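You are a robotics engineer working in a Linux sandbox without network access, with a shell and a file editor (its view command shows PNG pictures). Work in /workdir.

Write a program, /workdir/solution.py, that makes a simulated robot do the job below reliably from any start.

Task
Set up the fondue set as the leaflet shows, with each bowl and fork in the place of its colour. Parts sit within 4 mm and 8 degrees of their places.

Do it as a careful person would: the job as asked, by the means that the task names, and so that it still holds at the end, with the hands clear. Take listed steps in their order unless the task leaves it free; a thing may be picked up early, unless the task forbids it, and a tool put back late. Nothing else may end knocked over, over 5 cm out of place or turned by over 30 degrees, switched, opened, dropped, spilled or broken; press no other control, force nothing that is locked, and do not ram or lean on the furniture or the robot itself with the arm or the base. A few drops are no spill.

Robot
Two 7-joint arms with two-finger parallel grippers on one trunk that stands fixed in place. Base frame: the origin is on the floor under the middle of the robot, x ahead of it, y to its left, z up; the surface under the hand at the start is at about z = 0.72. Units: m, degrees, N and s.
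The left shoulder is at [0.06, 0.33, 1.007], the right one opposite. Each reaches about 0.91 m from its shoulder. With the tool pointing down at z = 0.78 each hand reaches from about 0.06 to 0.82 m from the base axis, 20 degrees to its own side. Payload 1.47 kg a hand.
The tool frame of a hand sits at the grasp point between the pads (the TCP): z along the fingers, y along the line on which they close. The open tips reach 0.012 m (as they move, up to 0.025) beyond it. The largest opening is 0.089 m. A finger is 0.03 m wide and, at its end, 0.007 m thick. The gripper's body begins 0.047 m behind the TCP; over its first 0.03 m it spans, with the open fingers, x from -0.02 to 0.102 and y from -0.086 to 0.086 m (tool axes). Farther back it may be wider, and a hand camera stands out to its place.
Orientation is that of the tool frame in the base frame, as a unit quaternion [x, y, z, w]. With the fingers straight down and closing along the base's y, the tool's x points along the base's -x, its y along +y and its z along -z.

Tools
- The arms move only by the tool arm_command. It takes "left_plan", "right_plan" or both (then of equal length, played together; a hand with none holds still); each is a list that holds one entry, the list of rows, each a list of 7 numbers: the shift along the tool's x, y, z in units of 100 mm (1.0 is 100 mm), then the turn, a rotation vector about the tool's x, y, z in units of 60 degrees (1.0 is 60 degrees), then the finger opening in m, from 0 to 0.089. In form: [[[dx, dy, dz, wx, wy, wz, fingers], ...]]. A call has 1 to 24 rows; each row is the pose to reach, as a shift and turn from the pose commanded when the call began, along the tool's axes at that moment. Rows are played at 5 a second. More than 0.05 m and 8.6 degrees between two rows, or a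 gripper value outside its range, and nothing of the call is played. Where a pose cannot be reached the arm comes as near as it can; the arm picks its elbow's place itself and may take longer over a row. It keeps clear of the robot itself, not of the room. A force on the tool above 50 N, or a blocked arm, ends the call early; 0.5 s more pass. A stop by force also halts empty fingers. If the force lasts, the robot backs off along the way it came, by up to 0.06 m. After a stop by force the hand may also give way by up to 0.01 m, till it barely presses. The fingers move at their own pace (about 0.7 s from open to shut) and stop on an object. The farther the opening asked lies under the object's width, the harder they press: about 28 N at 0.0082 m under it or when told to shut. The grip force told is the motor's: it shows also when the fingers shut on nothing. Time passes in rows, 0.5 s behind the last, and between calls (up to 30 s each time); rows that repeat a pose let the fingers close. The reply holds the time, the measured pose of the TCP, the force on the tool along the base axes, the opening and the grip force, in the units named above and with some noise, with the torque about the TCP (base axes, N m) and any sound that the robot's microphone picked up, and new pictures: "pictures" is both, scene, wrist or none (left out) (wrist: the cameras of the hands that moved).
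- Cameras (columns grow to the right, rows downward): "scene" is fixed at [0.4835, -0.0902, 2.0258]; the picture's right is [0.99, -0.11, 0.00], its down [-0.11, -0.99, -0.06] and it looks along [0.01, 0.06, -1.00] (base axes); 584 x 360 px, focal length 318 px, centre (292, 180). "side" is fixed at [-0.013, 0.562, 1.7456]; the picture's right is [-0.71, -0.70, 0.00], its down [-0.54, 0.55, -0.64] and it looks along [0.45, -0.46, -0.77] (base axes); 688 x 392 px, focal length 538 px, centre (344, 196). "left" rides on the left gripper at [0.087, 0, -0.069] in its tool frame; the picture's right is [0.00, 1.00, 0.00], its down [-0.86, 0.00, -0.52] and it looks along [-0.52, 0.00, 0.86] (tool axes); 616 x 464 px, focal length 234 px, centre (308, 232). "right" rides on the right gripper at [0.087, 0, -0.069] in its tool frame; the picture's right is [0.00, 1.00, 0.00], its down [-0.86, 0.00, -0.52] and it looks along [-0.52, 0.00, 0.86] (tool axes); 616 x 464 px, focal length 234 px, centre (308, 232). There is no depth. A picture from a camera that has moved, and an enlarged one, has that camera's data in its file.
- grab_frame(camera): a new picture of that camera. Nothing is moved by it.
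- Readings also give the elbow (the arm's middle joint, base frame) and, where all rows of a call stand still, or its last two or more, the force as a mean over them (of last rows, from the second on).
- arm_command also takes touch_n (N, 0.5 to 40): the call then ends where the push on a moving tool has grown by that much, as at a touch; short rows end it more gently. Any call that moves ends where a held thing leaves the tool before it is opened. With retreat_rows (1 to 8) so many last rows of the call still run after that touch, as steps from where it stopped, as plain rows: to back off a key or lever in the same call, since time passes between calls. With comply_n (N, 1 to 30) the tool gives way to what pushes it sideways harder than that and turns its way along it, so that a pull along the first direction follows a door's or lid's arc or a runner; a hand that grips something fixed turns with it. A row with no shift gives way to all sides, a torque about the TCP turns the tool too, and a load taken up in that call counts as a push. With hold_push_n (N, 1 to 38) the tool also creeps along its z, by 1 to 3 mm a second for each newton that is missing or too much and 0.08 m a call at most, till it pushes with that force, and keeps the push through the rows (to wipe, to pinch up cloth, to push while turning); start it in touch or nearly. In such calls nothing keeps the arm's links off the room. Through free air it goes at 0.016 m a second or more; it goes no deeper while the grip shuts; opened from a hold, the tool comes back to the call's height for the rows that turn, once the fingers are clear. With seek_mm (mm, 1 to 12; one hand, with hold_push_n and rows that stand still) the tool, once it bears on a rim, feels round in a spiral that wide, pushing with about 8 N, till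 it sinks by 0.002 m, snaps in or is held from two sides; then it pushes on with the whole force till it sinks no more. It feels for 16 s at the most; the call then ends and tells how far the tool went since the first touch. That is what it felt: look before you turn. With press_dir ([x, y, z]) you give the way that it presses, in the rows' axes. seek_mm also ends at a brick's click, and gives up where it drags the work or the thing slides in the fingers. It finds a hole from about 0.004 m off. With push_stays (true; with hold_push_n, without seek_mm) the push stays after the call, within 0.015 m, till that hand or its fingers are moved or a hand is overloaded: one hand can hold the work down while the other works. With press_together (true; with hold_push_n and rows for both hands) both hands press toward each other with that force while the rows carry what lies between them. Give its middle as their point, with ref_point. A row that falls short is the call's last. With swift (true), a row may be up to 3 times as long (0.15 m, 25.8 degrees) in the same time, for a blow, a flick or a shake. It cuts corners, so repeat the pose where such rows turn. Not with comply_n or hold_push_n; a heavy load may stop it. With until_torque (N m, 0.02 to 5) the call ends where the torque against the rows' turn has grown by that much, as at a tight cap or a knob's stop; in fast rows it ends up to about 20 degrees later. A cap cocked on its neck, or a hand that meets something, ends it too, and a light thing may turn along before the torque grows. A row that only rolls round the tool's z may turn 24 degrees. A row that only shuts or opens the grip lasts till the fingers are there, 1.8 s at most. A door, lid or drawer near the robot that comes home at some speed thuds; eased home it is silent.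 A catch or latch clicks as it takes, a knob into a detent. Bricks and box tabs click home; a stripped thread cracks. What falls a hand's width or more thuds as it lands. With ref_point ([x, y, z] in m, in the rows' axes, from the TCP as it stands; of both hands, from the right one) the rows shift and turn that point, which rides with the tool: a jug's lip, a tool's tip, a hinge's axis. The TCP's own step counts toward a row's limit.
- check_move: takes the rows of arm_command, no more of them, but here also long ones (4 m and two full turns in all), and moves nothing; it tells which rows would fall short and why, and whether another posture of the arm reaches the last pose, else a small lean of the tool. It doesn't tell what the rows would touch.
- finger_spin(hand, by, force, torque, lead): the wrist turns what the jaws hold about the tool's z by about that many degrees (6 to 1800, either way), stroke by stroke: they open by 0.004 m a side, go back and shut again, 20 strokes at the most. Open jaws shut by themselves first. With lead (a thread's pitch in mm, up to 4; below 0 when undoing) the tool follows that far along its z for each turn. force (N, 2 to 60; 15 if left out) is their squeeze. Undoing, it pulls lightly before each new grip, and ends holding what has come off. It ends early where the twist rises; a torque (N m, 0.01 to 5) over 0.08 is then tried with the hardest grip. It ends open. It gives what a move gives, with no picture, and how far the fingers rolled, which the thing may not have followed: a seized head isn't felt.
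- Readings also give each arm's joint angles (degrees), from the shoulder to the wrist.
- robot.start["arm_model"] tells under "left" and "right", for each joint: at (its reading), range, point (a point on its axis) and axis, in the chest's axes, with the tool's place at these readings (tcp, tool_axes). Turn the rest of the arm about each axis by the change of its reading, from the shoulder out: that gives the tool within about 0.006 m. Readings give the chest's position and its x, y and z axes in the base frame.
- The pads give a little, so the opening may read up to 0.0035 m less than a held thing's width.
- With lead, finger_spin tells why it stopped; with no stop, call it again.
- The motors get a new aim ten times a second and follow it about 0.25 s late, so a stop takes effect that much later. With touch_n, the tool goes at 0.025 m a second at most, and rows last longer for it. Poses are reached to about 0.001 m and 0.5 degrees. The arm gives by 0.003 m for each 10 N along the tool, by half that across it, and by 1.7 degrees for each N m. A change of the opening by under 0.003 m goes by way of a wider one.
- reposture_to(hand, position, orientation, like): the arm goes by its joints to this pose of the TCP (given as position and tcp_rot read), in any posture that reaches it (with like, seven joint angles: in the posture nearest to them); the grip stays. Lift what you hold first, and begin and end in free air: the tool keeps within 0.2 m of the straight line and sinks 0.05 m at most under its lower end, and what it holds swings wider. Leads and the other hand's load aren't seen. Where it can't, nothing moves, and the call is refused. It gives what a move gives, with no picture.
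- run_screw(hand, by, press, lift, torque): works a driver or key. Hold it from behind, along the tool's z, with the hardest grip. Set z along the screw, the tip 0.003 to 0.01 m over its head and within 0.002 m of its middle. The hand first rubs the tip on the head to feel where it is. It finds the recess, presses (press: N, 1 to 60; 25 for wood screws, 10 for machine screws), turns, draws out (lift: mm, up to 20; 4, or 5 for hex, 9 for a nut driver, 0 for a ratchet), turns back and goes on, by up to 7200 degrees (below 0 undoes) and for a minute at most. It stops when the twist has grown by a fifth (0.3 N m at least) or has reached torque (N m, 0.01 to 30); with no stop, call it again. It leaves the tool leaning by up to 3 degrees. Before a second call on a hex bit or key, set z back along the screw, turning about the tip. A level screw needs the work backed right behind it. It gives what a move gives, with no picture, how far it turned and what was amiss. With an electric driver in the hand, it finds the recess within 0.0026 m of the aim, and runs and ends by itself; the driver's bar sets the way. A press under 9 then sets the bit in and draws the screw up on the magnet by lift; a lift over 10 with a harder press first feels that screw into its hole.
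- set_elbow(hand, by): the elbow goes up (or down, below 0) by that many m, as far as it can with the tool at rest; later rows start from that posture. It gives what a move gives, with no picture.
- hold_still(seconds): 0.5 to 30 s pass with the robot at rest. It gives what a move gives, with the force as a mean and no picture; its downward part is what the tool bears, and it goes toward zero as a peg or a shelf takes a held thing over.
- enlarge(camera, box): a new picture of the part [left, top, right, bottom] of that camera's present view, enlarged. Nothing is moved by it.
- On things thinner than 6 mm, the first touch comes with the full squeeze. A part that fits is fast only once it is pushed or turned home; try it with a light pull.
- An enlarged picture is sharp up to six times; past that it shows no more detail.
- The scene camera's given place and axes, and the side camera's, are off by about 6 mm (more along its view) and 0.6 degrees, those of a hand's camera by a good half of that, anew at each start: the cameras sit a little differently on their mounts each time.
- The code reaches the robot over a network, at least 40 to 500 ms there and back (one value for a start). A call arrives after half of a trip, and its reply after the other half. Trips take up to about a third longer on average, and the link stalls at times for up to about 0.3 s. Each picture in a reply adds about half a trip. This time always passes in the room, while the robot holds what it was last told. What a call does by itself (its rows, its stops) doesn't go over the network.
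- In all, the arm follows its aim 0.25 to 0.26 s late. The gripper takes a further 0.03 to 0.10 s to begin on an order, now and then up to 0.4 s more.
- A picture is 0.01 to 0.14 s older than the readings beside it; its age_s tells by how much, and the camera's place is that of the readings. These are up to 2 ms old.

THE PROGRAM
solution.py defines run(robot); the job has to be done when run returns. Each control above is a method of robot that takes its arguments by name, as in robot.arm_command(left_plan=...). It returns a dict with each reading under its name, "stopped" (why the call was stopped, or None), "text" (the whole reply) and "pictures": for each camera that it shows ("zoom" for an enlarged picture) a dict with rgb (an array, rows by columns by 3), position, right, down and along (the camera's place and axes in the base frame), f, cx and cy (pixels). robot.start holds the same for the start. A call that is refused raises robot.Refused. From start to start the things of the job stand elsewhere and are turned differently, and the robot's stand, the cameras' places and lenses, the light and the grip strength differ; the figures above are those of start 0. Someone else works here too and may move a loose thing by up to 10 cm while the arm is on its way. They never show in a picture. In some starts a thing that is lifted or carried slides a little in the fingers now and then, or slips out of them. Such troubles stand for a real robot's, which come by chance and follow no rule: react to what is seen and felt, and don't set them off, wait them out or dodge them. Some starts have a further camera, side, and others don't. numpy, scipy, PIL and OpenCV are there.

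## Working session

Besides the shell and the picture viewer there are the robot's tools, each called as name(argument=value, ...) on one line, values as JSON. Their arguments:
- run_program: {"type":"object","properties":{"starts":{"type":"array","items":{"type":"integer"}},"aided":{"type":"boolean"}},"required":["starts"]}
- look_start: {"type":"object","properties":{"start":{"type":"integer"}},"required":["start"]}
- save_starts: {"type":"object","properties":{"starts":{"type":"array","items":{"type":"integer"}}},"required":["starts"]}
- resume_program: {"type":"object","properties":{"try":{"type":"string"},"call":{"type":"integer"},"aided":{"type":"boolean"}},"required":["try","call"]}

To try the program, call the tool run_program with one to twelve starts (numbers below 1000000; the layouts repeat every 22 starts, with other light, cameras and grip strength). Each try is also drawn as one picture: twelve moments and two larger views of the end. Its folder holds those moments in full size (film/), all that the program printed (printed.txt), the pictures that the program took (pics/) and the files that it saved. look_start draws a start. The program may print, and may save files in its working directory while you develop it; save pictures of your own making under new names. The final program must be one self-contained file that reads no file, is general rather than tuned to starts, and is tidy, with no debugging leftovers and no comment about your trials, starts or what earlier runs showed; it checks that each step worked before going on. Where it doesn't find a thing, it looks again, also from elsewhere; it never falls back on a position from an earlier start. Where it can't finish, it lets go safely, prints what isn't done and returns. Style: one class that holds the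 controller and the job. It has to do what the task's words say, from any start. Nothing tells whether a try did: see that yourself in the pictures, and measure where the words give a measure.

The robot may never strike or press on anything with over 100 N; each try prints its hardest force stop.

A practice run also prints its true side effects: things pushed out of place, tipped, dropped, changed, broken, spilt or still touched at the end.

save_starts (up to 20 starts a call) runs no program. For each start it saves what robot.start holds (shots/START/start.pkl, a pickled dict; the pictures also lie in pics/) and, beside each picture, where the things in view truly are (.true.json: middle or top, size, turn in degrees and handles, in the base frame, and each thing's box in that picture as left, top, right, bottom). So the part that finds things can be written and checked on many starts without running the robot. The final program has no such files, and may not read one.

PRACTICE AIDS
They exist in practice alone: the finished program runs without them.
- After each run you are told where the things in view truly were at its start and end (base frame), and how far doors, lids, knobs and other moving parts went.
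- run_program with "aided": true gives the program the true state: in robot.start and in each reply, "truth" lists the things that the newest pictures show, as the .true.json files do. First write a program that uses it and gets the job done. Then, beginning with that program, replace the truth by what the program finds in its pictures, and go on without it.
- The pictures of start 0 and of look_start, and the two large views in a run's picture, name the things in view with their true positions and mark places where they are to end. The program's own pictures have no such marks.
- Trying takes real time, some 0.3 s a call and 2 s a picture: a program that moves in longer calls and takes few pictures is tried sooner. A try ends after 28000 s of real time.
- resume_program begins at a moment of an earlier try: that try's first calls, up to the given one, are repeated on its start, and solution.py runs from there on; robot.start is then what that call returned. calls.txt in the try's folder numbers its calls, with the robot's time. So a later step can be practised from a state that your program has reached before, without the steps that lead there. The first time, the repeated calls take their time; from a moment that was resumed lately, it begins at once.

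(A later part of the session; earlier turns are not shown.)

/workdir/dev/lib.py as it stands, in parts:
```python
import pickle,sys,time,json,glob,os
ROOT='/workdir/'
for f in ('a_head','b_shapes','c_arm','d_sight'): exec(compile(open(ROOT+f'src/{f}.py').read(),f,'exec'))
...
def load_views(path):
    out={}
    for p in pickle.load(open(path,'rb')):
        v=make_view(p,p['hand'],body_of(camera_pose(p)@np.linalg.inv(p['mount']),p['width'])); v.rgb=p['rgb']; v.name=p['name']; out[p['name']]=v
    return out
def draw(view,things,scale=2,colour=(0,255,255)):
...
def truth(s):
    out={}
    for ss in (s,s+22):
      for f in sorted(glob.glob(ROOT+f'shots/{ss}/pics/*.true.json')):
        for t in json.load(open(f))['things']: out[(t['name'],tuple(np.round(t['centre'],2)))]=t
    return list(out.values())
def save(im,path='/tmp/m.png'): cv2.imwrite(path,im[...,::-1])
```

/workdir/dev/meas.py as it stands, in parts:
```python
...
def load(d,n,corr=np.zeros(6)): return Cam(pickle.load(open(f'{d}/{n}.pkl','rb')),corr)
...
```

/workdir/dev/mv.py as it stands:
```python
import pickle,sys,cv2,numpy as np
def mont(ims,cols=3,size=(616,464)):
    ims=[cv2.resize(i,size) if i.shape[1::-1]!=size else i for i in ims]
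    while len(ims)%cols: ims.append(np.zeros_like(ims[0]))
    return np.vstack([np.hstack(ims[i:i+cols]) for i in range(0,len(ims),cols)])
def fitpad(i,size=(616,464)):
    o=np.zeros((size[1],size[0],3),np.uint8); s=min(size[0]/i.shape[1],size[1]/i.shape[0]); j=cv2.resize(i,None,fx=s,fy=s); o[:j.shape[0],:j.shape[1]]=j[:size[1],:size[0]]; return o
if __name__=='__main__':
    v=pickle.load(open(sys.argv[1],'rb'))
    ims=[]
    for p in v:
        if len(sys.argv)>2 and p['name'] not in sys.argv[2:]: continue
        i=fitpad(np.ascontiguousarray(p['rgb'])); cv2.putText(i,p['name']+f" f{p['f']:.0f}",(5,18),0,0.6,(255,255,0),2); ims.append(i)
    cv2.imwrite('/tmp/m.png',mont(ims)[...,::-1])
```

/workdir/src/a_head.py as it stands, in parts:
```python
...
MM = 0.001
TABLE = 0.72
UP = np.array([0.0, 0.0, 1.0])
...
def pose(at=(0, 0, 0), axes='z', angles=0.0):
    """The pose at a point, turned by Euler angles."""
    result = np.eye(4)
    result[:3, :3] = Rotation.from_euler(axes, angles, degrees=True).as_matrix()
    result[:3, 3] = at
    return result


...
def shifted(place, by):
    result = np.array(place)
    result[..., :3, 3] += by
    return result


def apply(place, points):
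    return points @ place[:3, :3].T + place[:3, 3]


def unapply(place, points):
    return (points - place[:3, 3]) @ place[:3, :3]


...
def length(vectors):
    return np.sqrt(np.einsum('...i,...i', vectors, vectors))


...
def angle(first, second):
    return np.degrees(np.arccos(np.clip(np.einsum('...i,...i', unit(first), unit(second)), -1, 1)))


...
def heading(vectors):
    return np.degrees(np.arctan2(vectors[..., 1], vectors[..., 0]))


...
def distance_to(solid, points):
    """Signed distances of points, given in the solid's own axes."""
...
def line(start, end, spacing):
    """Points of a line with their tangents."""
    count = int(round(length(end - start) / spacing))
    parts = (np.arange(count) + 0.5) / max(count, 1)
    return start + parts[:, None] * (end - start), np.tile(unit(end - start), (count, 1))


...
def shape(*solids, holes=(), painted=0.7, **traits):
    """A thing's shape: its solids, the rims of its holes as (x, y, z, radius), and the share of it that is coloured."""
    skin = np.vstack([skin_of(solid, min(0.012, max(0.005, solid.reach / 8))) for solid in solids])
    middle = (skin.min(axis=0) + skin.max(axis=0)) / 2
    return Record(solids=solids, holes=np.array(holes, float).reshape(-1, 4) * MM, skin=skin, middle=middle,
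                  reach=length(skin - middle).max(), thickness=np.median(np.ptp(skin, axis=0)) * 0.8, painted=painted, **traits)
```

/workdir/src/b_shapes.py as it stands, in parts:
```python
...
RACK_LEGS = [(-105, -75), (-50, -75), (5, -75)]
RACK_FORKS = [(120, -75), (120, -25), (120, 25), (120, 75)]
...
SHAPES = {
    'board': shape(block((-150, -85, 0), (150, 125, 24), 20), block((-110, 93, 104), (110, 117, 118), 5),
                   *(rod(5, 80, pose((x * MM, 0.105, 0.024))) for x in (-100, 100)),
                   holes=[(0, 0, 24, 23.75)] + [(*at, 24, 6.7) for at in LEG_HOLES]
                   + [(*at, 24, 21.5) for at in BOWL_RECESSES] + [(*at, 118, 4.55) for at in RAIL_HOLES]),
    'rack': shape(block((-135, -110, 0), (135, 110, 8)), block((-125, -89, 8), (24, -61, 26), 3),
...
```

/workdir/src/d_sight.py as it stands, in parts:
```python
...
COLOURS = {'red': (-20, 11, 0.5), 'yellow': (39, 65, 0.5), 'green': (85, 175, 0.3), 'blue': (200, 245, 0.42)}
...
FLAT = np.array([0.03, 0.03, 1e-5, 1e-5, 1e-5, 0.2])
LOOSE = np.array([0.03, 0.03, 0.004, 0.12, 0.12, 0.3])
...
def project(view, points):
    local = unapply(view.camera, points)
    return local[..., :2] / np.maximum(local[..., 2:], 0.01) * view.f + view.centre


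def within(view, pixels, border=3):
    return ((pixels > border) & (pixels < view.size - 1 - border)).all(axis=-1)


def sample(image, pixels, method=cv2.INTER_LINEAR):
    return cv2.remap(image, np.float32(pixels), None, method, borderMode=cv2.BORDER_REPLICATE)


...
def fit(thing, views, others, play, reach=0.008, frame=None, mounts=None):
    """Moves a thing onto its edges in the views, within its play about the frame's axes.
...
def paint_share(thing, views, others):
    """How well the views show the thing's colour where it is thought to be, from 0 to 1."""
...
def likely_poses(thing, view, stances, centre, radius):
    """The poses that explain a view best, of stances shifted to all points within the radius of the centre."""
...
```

View /tmp/m.png

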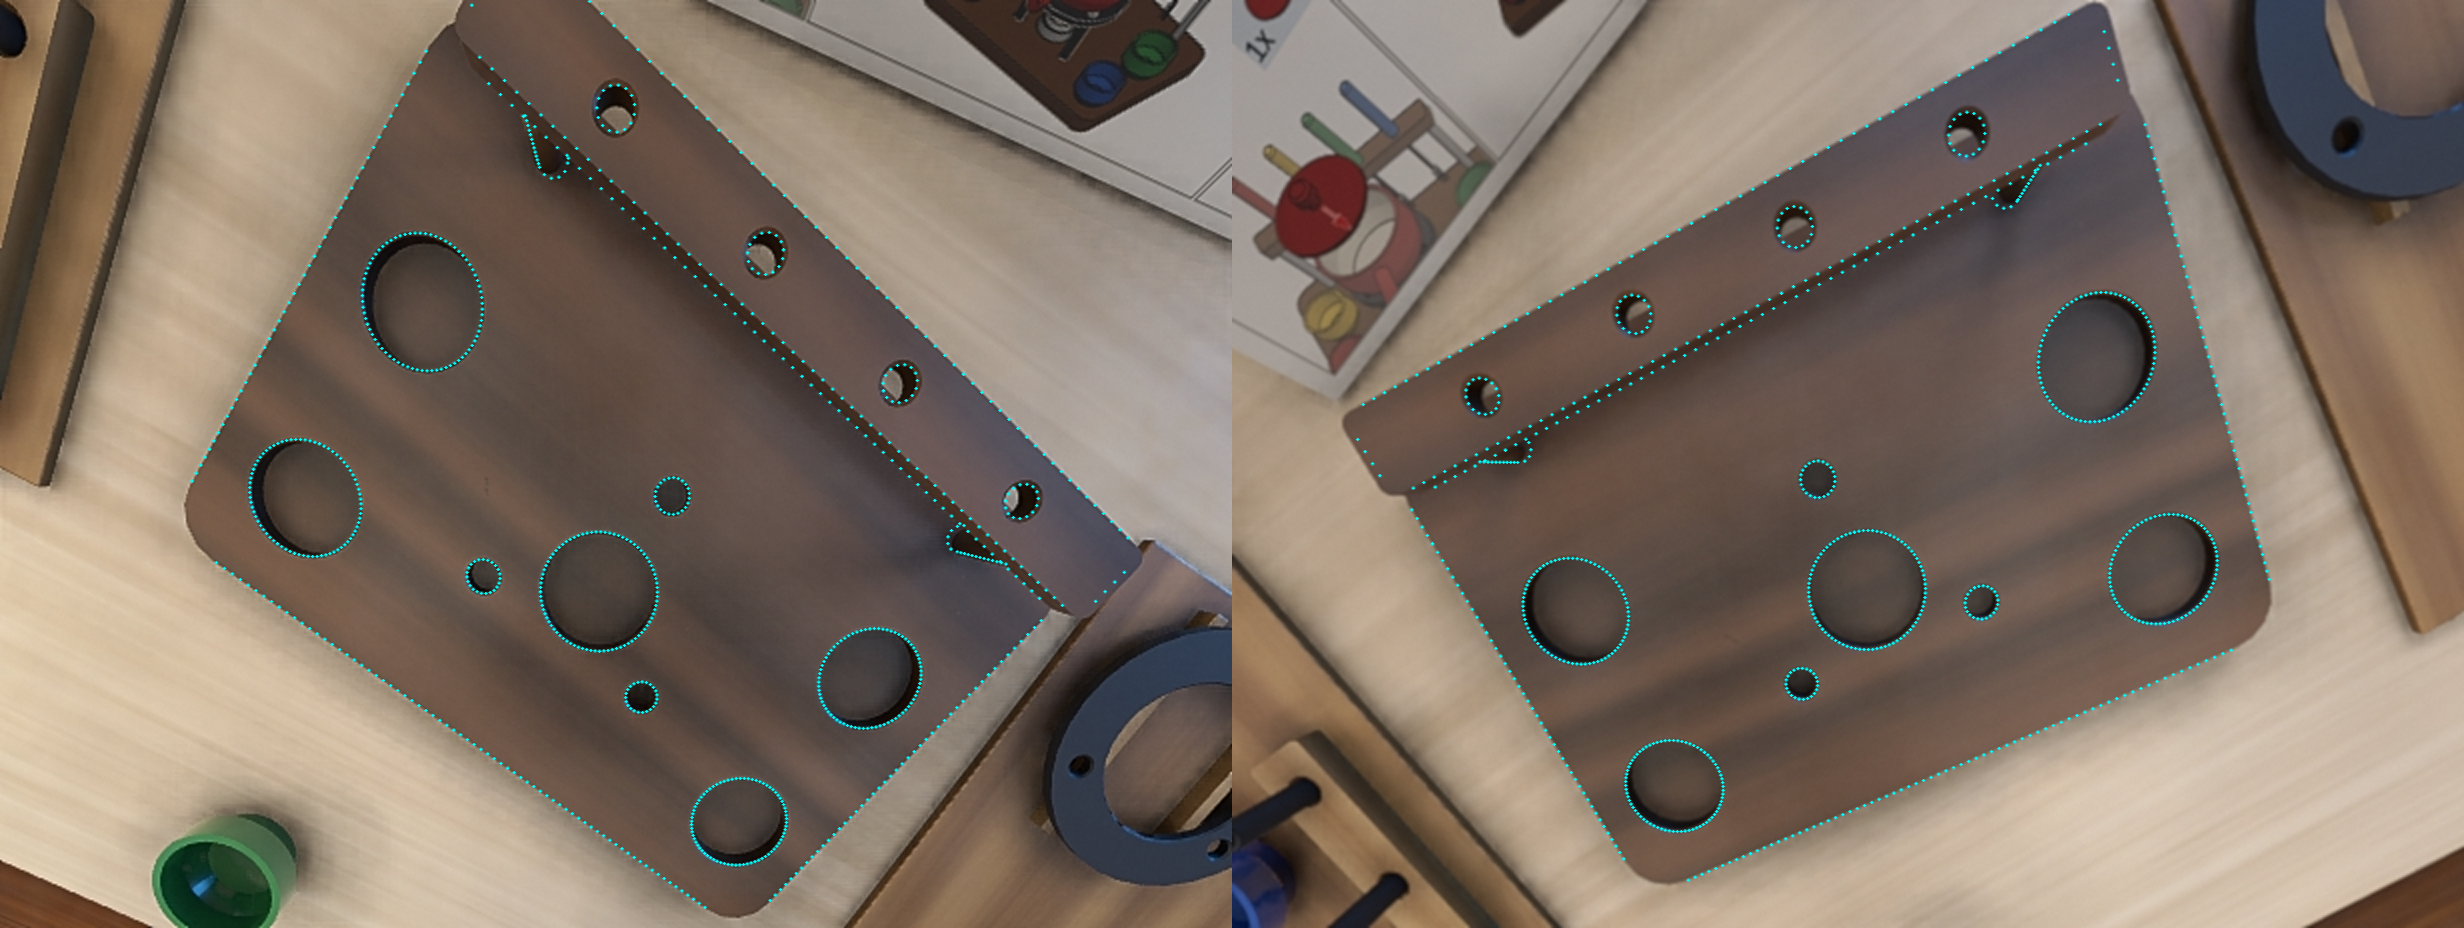

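```bash
cd /workdir; cat >> src/d_sight.py <<'E'


def gap_to(points, things, limit=0.03):
    """The least distance from the points to the things, up to the limit."""
    middle = (points.min(axis=0) + points.max(axis=0)) / 2
    reach = length(points - middle).max()
    for thing in things:
        if length(apply(thing.pose, thing.shape.middle) - middle) < reach + thing.shape.reach + limit:
            for solid in thing.shape.solids:
                local = unapply(thing.pose @ solid.place, points)
                local = local[(np.abs(local) < solid.half + max(limit, 0)).all(axis=1)]
                limit = distance_to(solid, local).min(initial=limit)
    return limit


def certainty(thing, views, others, shares):
    """How well a fit explains the views, from 0 to 1."""
    count = shares[:, 1].sum()
    return shares[:, 0] @ shares[:, 1] / (count + 12) * paint_share(thing, views, others)


def showing(thing, views):
    return [view for view in views if within(view, project(view, apply(thing.pose, thing.shape.middle)), 0)]


def locate(thing, views, others, stances, centre, radius, play):
    """Searches the views for a thing and leaves it where it fits best. Tells how sure that is."""
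    found = sorted((entry for view in views for entry in likely_poses(thing, view, stances, centre, radius)[:12]),
                   key=lambda entry: -entry[0])
    best, tried = (0.0, thing.pose), []
    for score, place in found:
        marks = apply(place, thing.shape.skin[::40])
        if len(tried) == 6 or score < 0.6 * best[0]:
            break
        if any(length(marks - earlier).max() < 0.3 * thing.shape.thickness for earlier in tried):
            continue
        thing.pose = place
        if not thing.fixed and crowded(thing, others):
            continue
        tried.append(marks)
        seen = showing(thing, views)
        fit(thing, seen, others, play, max(0.008, thing.shape.thickness / 8))
        sure = certainty(thing, seen, others, fit(thing, seen, others, play, 0.003))
        if sure > best[0]:
            best = sure, thing.pose
    thing.pose = best[1]
    return best[0]


def crowded(thing, others):
    """Whether a thing would share its room with one of the other loose things."""
    middle = apply(thing.pose, thing.shape.middle)
    return any(length(apply(other.pose, other.shape.middle) - middle) < 0.4 * (thing.shape.thickness + other.shape.thickness)
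               for other in others if other is not thing and not other.fixed)
E
cat > dev/t2.py <<'E'
exec(open('/workdir/dev/lib.py').read())
NAMES={'cup':'candle cup','tea light':'tea light','ring':'pot ring','pot':'fondue pot','lid':'fondue lid'}
SHAPES['pot'].painted=0.2
for s in map(int,sys.argv[1:]):
    V=load_views(f'runs/010_start{s}/views.pkl'); T=truth(s)
    mounts,bp=pickle.load(open(f'dev/cal{s}.pkl','rb'))
    for v in V.values(): v.camera=v.given@mounts[v.hand]
    views=[v for n,v in V.items() if n in('r_mid','r_near','r_far','r_leaf','l_near','l_far')]
    things=[Record(name='board',shape=SHAPES['board'],colour=None,pose=bp,fixed=True)]
    def go(kind,colour,stances,centre,radius,play,name=None,vs=views,fixed=False):
        t=Record(name=name or kind,kind=kind,shape=SHAPES[kind],colour=colour,pose=None,fixed=fixed); t0=time.time()
        q=locate(t,vs,things,stances,np.array(centre,float),radius,play)
        if t.pose is None: print('  MISSING',t.name); return
        c=apply(t.pose,t.shape.middle); tn={'bowl':f'{colour} dip bowl','fork':f'{colour} fondue fork','leg':'stand leg'}.get(kind,NAMES.get(kind))
        tt=sorted([x for x in T if x['name']==tn],key=lambda x:length(np.array(x['centre'])-c))
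        e=((c-tt[0]['centre'])/MM).round(1) if tt else c.round(3)
        print(f"  {t.name:12s} q{q:.2f} err{e} tilt{angle(t.pose[:3,2],UP):.1f}/{tt[0]['tilt'] if tt else ''} yaw{heading(t.pose[:3,0]):.1f}/{tt[0]['yaw'] if tt else ''} n{len(showing(t,vs))} {time.time()-t0:.1f}s", '<<<<' if tt and np.abs(e).max()>3 else '')
        things.append(t); return t
    print(s)
    up=lambda z,step=360,end=360:[pose((0,0,z),'z',y) for y in range(0,end,step)]
    rack=go('rack',None,up(TABLE,6),(0.58,0.24,TABLE),0.2,FLAT,vs=[V['l_near'],V['l_far']],fixed=True)
    go('leaflet',None,[pose((0,0,TABLE),'z',y) for y in range(-32,33,4)],(0.8,0.03,TABLE),0.2,FLAT,vs=[V['r_leaf']],fixed=True)
    go('tray',None,up(TABLE,6),(0.58,-0.4,TABLE),0.2,FLAT,vs=[V['r_near'],V['r_far']],fixed=True)
    for at in RACK_LEGS: go('leg','grey',[pose((0,0,0.73))],apply(rack.pose,np.array([*at,30])*MM),0.01,LOOSE)
    for at,c in zip(RACK_FORKS,('green','red','blue','yellow')): go('fork',c,[pose((0,0,0.746),'z',90)],apply(rack.pose,np.array([*at,100])*MM),0.01,LOOSE,c+' fork')
    for c in COLOURS: go('bowl',c,up(TABLE+0.004),(0.58,0.15,TABLE),0.45,LOOSE,c+' bowl')
    go('lid','red',up(TABLE+0.008),(0.58,-0.3,TABLE),0.45,LOOSE)
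    go('ring','grey',up(TABLE+0.016,15,120),(0.58,-0.3,TABLE),0.45,LOOSE)
    go('pot','red',up(TABLE+0.006,10),(0.58,-0.3,TABLE),0.45,LOOSE)
    go('cup','grey',up(TABLE+0.004),(0.58,-0.3,TABLE),0.45,LOOSE)
    go('tea light','grey',up(TABLE+0.004),(0.58,-0.3,TABLE),0.45,LOOSE)
    pickle.dump([(t.name,getattr(t,'kind','board'),t.pose) for t in things],open(f'dev/things{s}.pkl','wb'))
from mv import mont,fitpad
save(mont([fitpad(draw(v,things,1.5),(924,696)) for v in views],3,(924,696)))
E
python dev/t2.py 1
```

```text
1
  rack         q0.64 err[0.619 0.17  0.776] tilt0.0/ yaw-0.1/ n2 1.7s 
  leaflet      q0.46 err[ 0.892 -0.097  0.851] tilt0.0/ yaw3.5/ n1 0.2s 
  tray         q0.38 err[ 0.628 -0.438  0.73 ] tilt0.0/ yaw3.0/ n2 1.0s 
  leg          q0.60 err[-1.2  1.  -0.5] tilt2.7/0 yaw0.0/-90.0 n4 0.4s 
  leg          q0.57 err[-0.9  0.5 -0.8] tilt2.1/0 yaw-0.0/-90.0 n4 0.6s 
  leg          q0.55 err[-0.5  0.3 -0.9] tilt1.1/0 yaw-0.0/-90.0 n3 0.3s 
  green fork   q0.32 err[-0.7 -1.6  5.9] tilt0.9/0 yaw90.0/-90.0 n2 0.3s <<<<
  red fork     q0.61 err[ 0.4 -4.2  0.4] tilt2.9/0 yaw90.0/-90.0 n2 0.3s <<<<
  blue fork    q0.57 err[0.741 0.193 0.824] tilt1.6/ yaw90.0/ n2 0.3s 
  yellow fork  q0.60 err[ 0.7 -1.4  0.4] tilt0.9/0 yaw90.0/-90.0 n2 0.3s 
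  red bowl     q0.78 err[-0.9 -0.9 -0.7] tilt1.1/0 yaw-0.0/118.0 n2 1.4s 
  yellow bowl  q0.55 err[-0.  -0.7  0.9] tilt2.2/0 yaw-0.0/-4.0 n2 1.6s 
  green bowl   q0.67 err[-0.5 -0.7 -0.1] tilt0.9/0 yaw0.1/176.0 n2 1.9s 
  blue bowl    q0.46 err[-0.1 -1.1 -0. ] tilt1.0/0 yaw0.0/-44.0 n2 2.0s 
  lid          q0.69 err[-1.  -1.  -2.6] tilt0.5/0 yaw-0.0/-87.0 n1 0.6s 
  ring         q0.77 err[-0.3 -1.1  0.1] tilt2.1/0 yaw33.3/-87.0 n3 2.9s 
  pot          q0.69 err[-0.6 -1.1  1.4] tilt0.6/0 yaw2.4/3.0 n3 21.6s 
  cup          q0.73 err[-0.7  0.6  3. ] tilt3.6/0 yaw0.2/109.0 n1 1.9s 
  tea light    q0.69 err[-0.4 -0.3  0.6] tilt17.6/17 yaw0.1/180.0 n2 1.5s 
```

View /tmp/m.png

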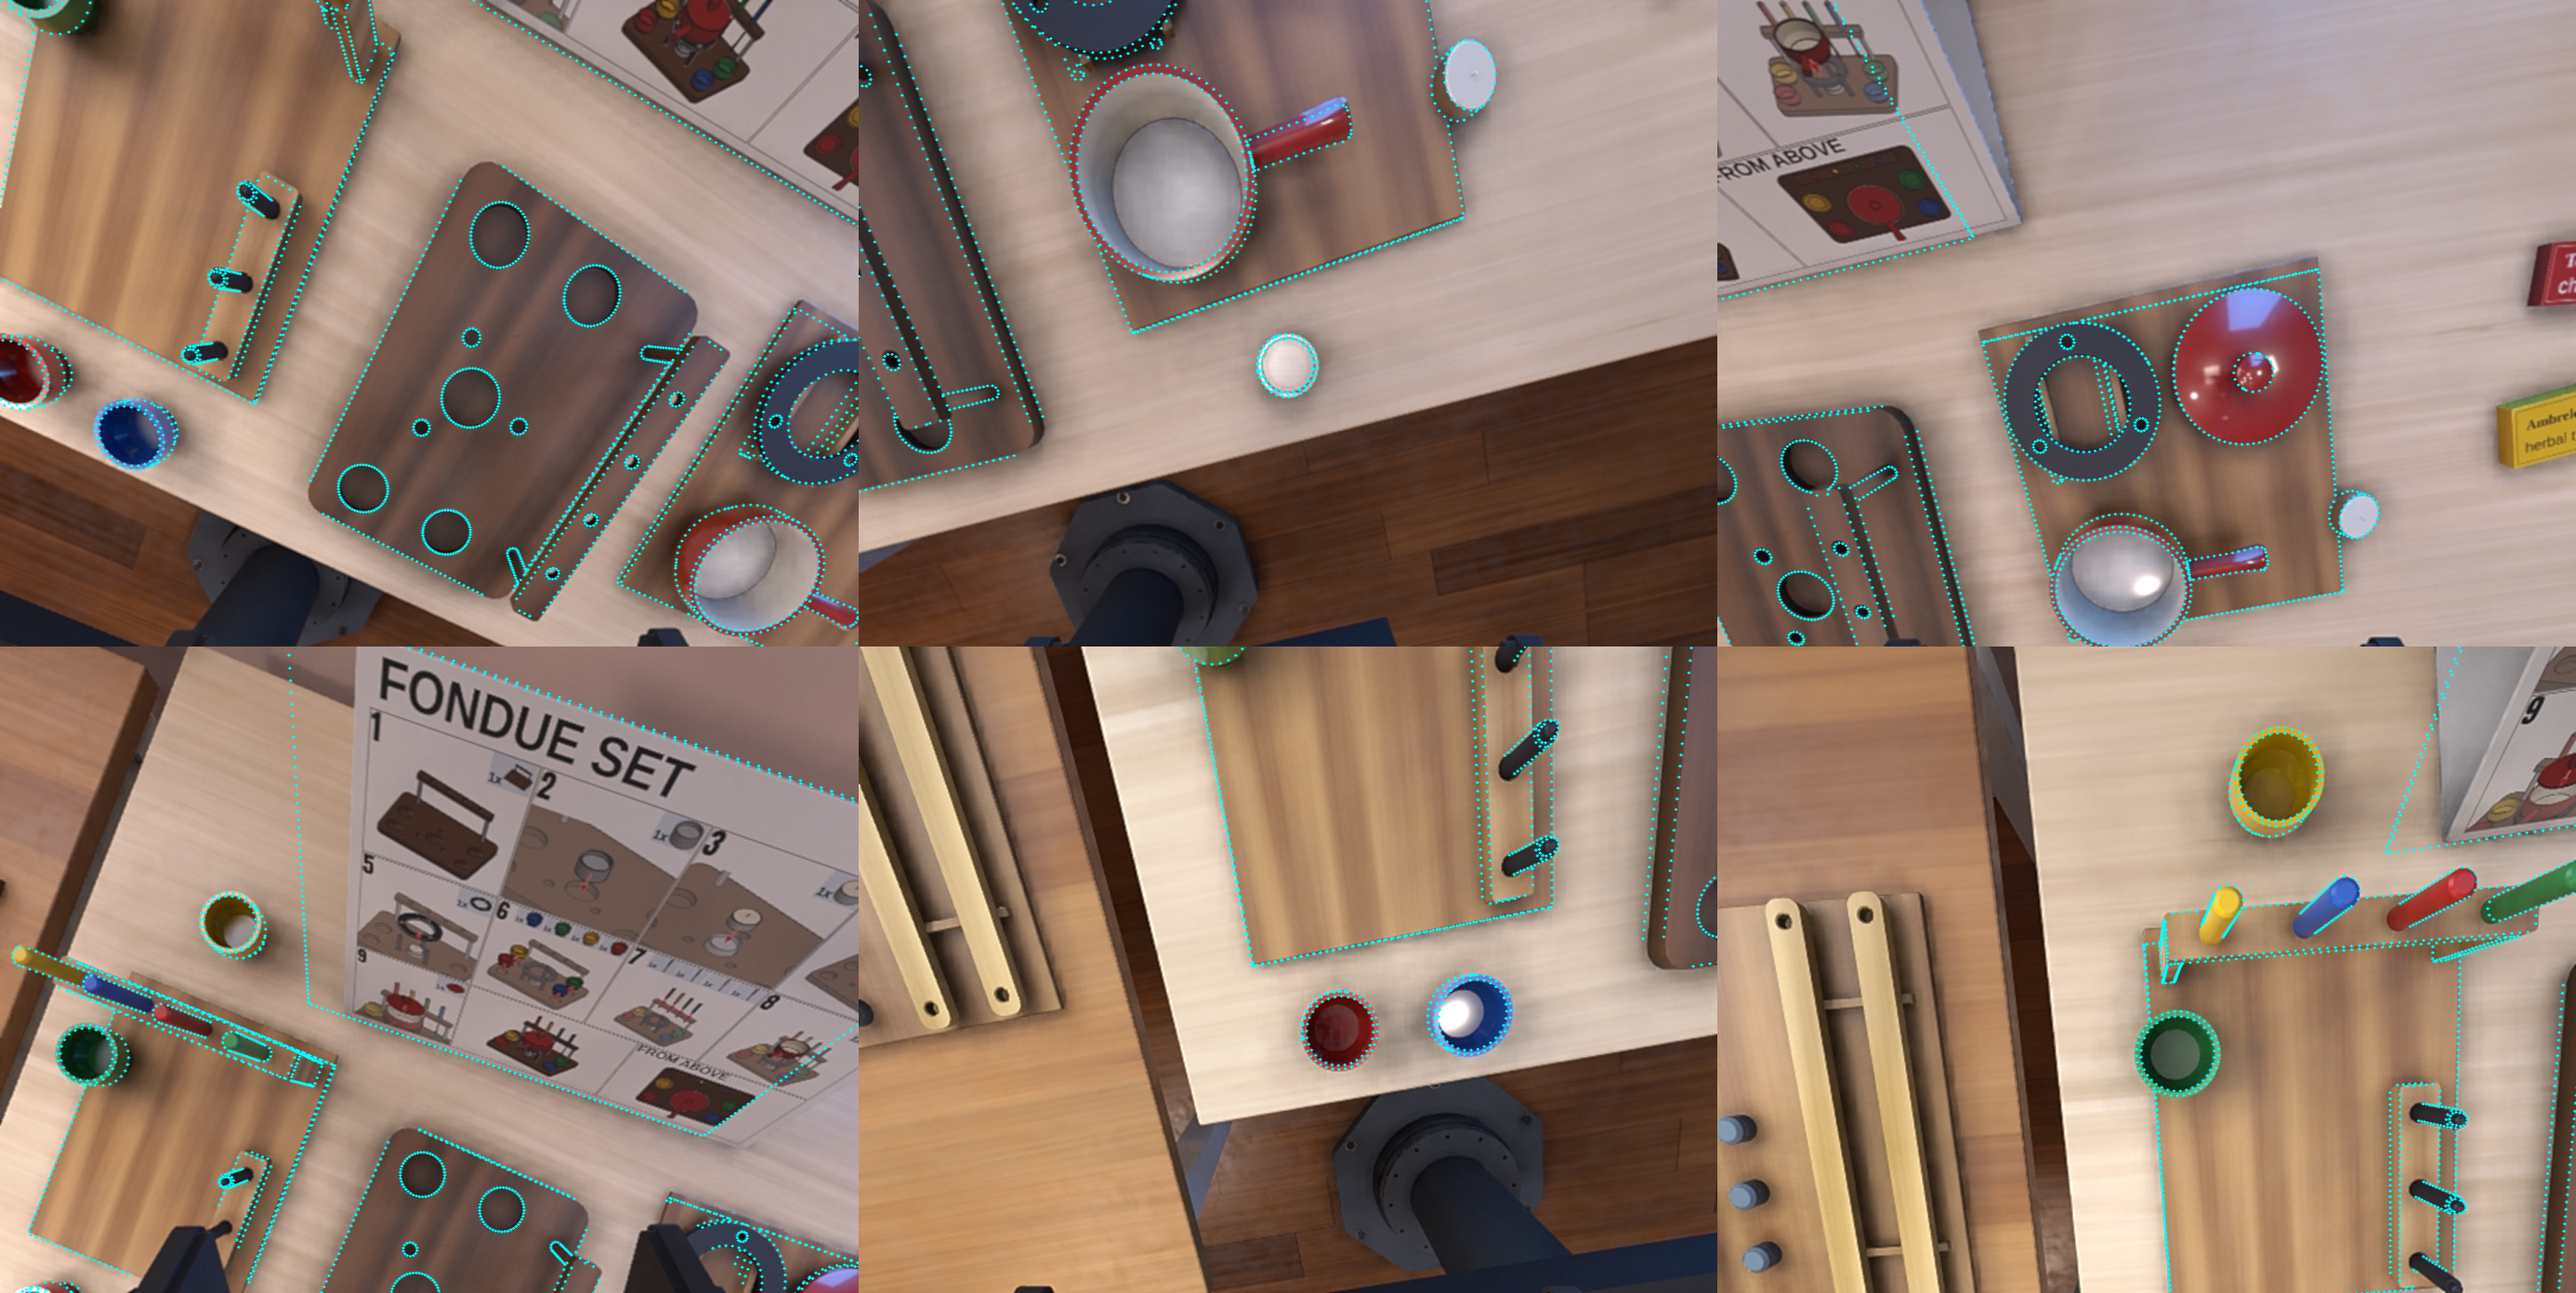

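```bash
cd /workdir; cat >> dev/lib.py <<'E'
def rectify(view,frame,xs,ys,scale=3,grid=10):
    """frame plane z=0; x range xs, y range ys (mm); picture right = +x, up = +y"""
    X,Y=np.meshgrid(np.arange(xs[0],xs[1],1/scale),np.arange(ys[1],ys[0],-1/scale))
    im=sample(view.rgb,project(view,apply(frame,np.stack([X,Y,0*X],-1)*MM)),cv2.INTER_CUBIC)
    return im
def gridon(im,xs,ys,scale,grid=10,label=2):
    im=np.ascontiguousarray(im,np.uint8); o=im.copy()
    for x in range(int(np.ceil(xs[0]/grid))*grid,xs[1],grid):
        u=int(round((x-xs[0])*scale)); cv2.line(o,(u,0),(u,im.shape[0]),(0,255,255),1)
        if x%(grid*label)==0: cv2.putText(im,str(x),(u+1,12),0,0.4,(255,255,0),1); cv2.putText(o,str(x),(u+1,12),0,0.4,(255,255,0),1)
    for y in range(int(np.ceil(ys[0]/grid))*grid,ys[1],grid):
        v=int(round((ys[1]-y)*scale)); cv2.line(o,(0,v),(im.shape[1],v),(0,255,255),1)
        if y%(grid*label)==0: cv2.putText(im,str(y),(1,v-2),0,0.4,(255,255,0),1); cv2.putText(o,str(y),(1,v-2),0,0.4,(255,255,0),1)
    return cv2.addWeighted(im,0.75,o,0.25,0)
def calibrated(s):
    V=load_views(ROOT+f'runs/010_start{s}/views.pkl'); mounts,bp=pickle.load(open(ROOT+f'dev/cal{s}.pkl','rb'))
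    for v in V.values(): v.camera=v.given@mounts[v.hand]
    return V,bp
E
cat > /tmp/r.py <<'E'
exec(open('/workdir/dev/lib.py').read())
for s in range(11):
    T=truth(s)
    legs=sorted([t['centre'] for t in T if t['name']=='stand leg']); f=[t for t in T if 'fork' in t['name']]
    R=pose((*legs[1][:2],TABLE),'z',f[0]['yaw']+90)@pose((0.05,0.075,0))
    print(s,R[:2,3].round(3),[(t['name'][0],(unapply(R,np.array(t['centre']))[:2]/MM).round().tolist()) for t in f],[(unapply(R,np.array(l))[:2]/MM).round().tolist() for l in legs])
ims=[]
acc={}
for s in range(11):
    V,bp=calibrated(s); T=truth(s)
    ring=[t for t in T if t['name']=='pot ring'][0]
    F=pose((*ring['centre'][:2],0.728),'z',ring['yaw']+90)@pose((-0.076,-0.071,0))
    legs=sorted([t['centre'] for t in T if t['name']=='stand leg']); f=[t for t in T if 'fork' in t['name']]
    R=pose((*legs[1][:2],0.728),'z',f[0]['yaw']+90)@pose((0.05,0.075,0))
    for key,fr,names in (('tray',F,('r_near','r_far')),('slat',shifted(F,UP*0.012),('r_near','r_far')),('rack',R,('l_near','l_far')),('holder',shifted(R,UP*0.018),('l_near','l_far')),('bar',shifted(R,UP*0.104),('l_near','l_far'))):
        for n in names:
            xs,ys=(-160,160),(-150,150)
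            X,Y=np.meshgrid(np.arange(xs[0],xs[1],1/2.5),np.arange(ys[1],ys[0],-1/2.5))
            m=within(V[n],project(V[n],apply(fr,np.stack([X,Y,0*X],-1)*MM)))[...,None]
            a=acc.setdefault(key,[0,0]); a[0]=a[0]+rectify(V[n],fr,xs,ys,2.5)*m.astype(float); a[1]=a[1]+m
from mv import mont
save(mont([gridon(a[0]/np.maximum(a[1],1),xs,ys,2.5) for a in acc.values()],3,(800,750)))
E
cd dev; python /tmp/r.py 2>&1 | tail -12 || true; cd ..; PYTHONPATH=dev python /tmp/r.py >/dev/null
```

```text
3 [0.646 0.237] [('r', [120.0, -25.0]), ('y', [120.0, 75.0]), ('g', [120.0, -75.0])] [[-105.0, -75.0], [-50.0, -75.0], [5.0, -75.0]]
4 [0.62 0.17] [('r', [120.0, -25.0]), ('y', [120.0, 75.0]), ('g', [120.0, -75.0])] [[-105.0, -75.0], [-50.0, -75.0], [5.0, -75.0]]
5 [0.504 0.258] [('r', [120.0, -25.0]), ('y', [121.0, 75.0]), ('g', [120.0, -75.0])] [[-105.0, -74.0], [-50.0, -75.0], [5.0, -75.0]]
6 [0.53  0.244] [('r', [120.0, -26.0]), ('y', [121.0, 73.0]), ('g', [120.0, -76.0])] [[-105.0, -75.0], [-50.0, -75.0], [5.0, -75.0]]
7 [0.62 0.27] [('r', [120.0, -25.0]), ('y', [120.0, 75.0]), ('g', [120.0, -75.0])] [[-105.0, -75.0], [-50.0, -75.0], [5.0, -75.0]]
8 [0.591 0.136] [('r', [120.0, -26.0]), ('y', [121.0, 74.0]), ('g', [120.0, -76.0])] [[-105.0, -75.0], [-50.0, -75.0], [5.0, -75.0]]
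9 [0.52 0.27] [('r', [120.0, -25.0]), ('y', [120.0, 75.0]), ('g', [120.0, -75.0])] [[-105.0, -75.0], [-50.0, -75.0], [5.0, -75.0]]
10 [0.641 0.309] [('r', [120.0, -25.0]), ('y', [120.0, 75.0]), ('g', [120.0, -75.0])] [[-105.0, -75.0], [-50.0, -75.0], [5.0, -75.0]]
Traceback (most recent call last):
  File "/tmp/r.py", line 21, in <module>
    from mv import mont
ModuleNotFoundError: No module named 'mv'Traceback (most recent call last):
  File "/tmp/r.py", line 1, in <module>
    exec(open('/workdir/dev/lib.py').read())
    ~~~~^^^^^^^^^^^^^^^^^^^^^^^^^^^^^^^^^^^^
  File "<string>", line 3, in <module>
  File "a_head", line 13, in <module>
    legs=sorted([t['centre'] for t in T if t['name']=='stand leg']); f=[t for t in T if 'fork' in t['name']]
    ^^^^^^
ModuleNotFoundError: No module named 'cv2'
```

View /tmp/m.png

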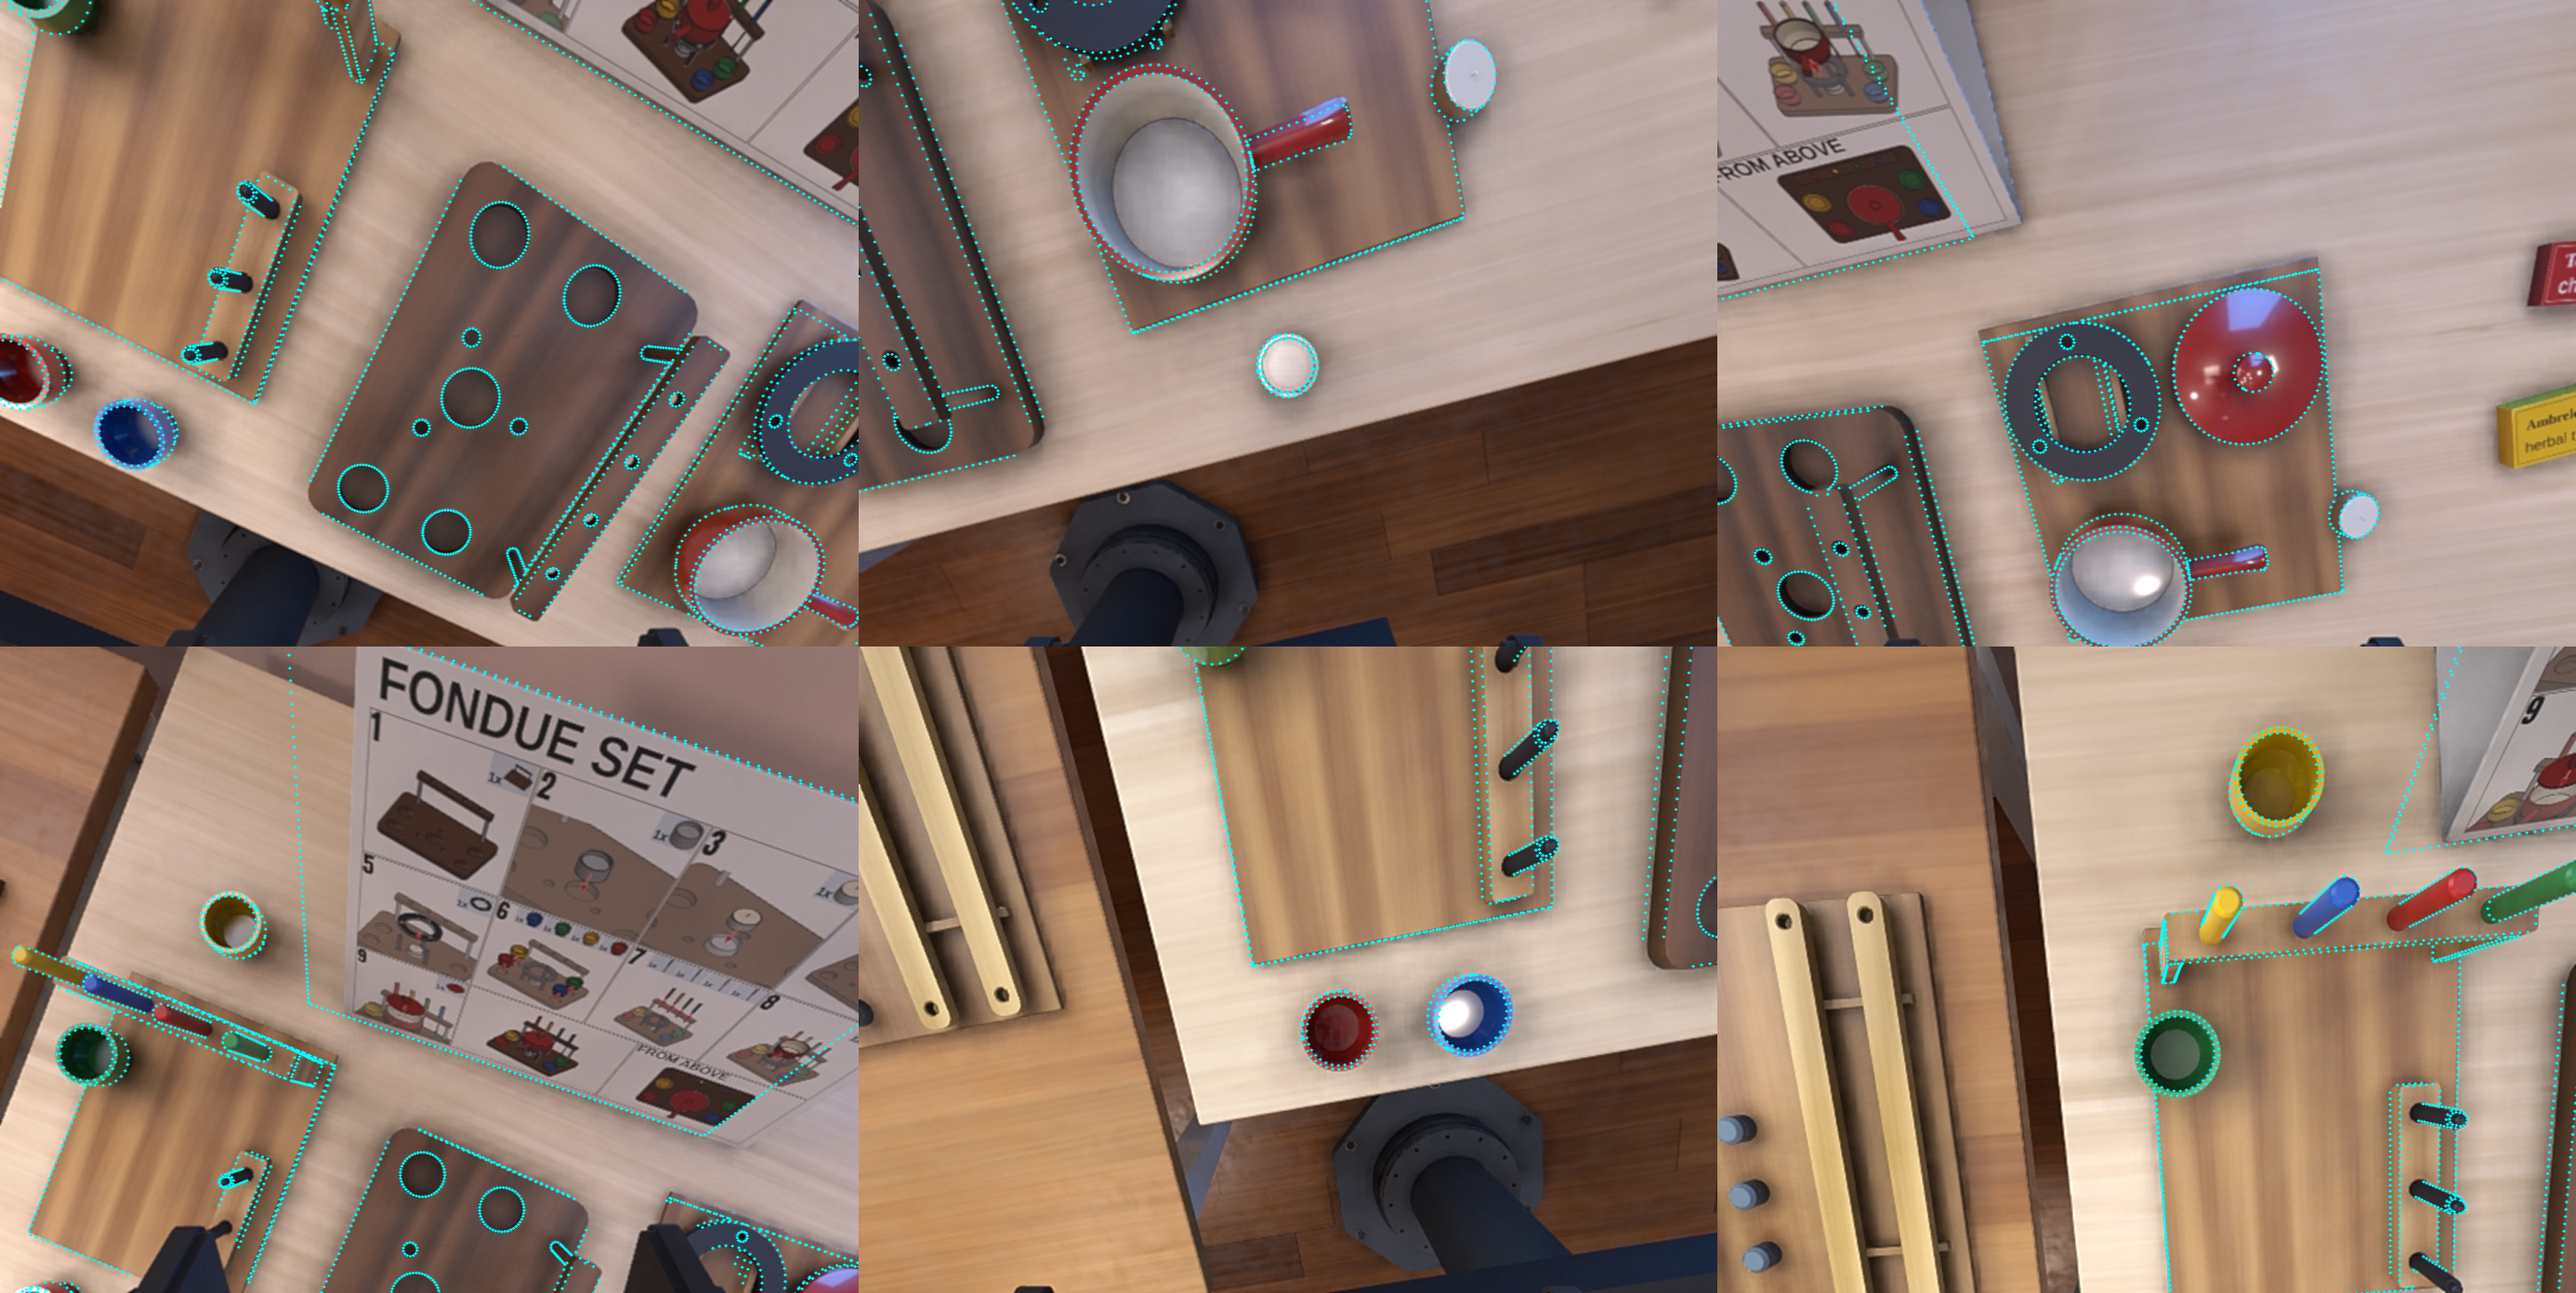

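```bash
cd /workdir; sed -i "s#^ROOT='/workdir/'#ROOT='/workdir/'; sys.path.insert(0,ROOT+'dev'); from mv import mont,fitpad#" dev/lib.py; python /tmp/r.py >/dev/null && echo ok
```

```text
ok
```

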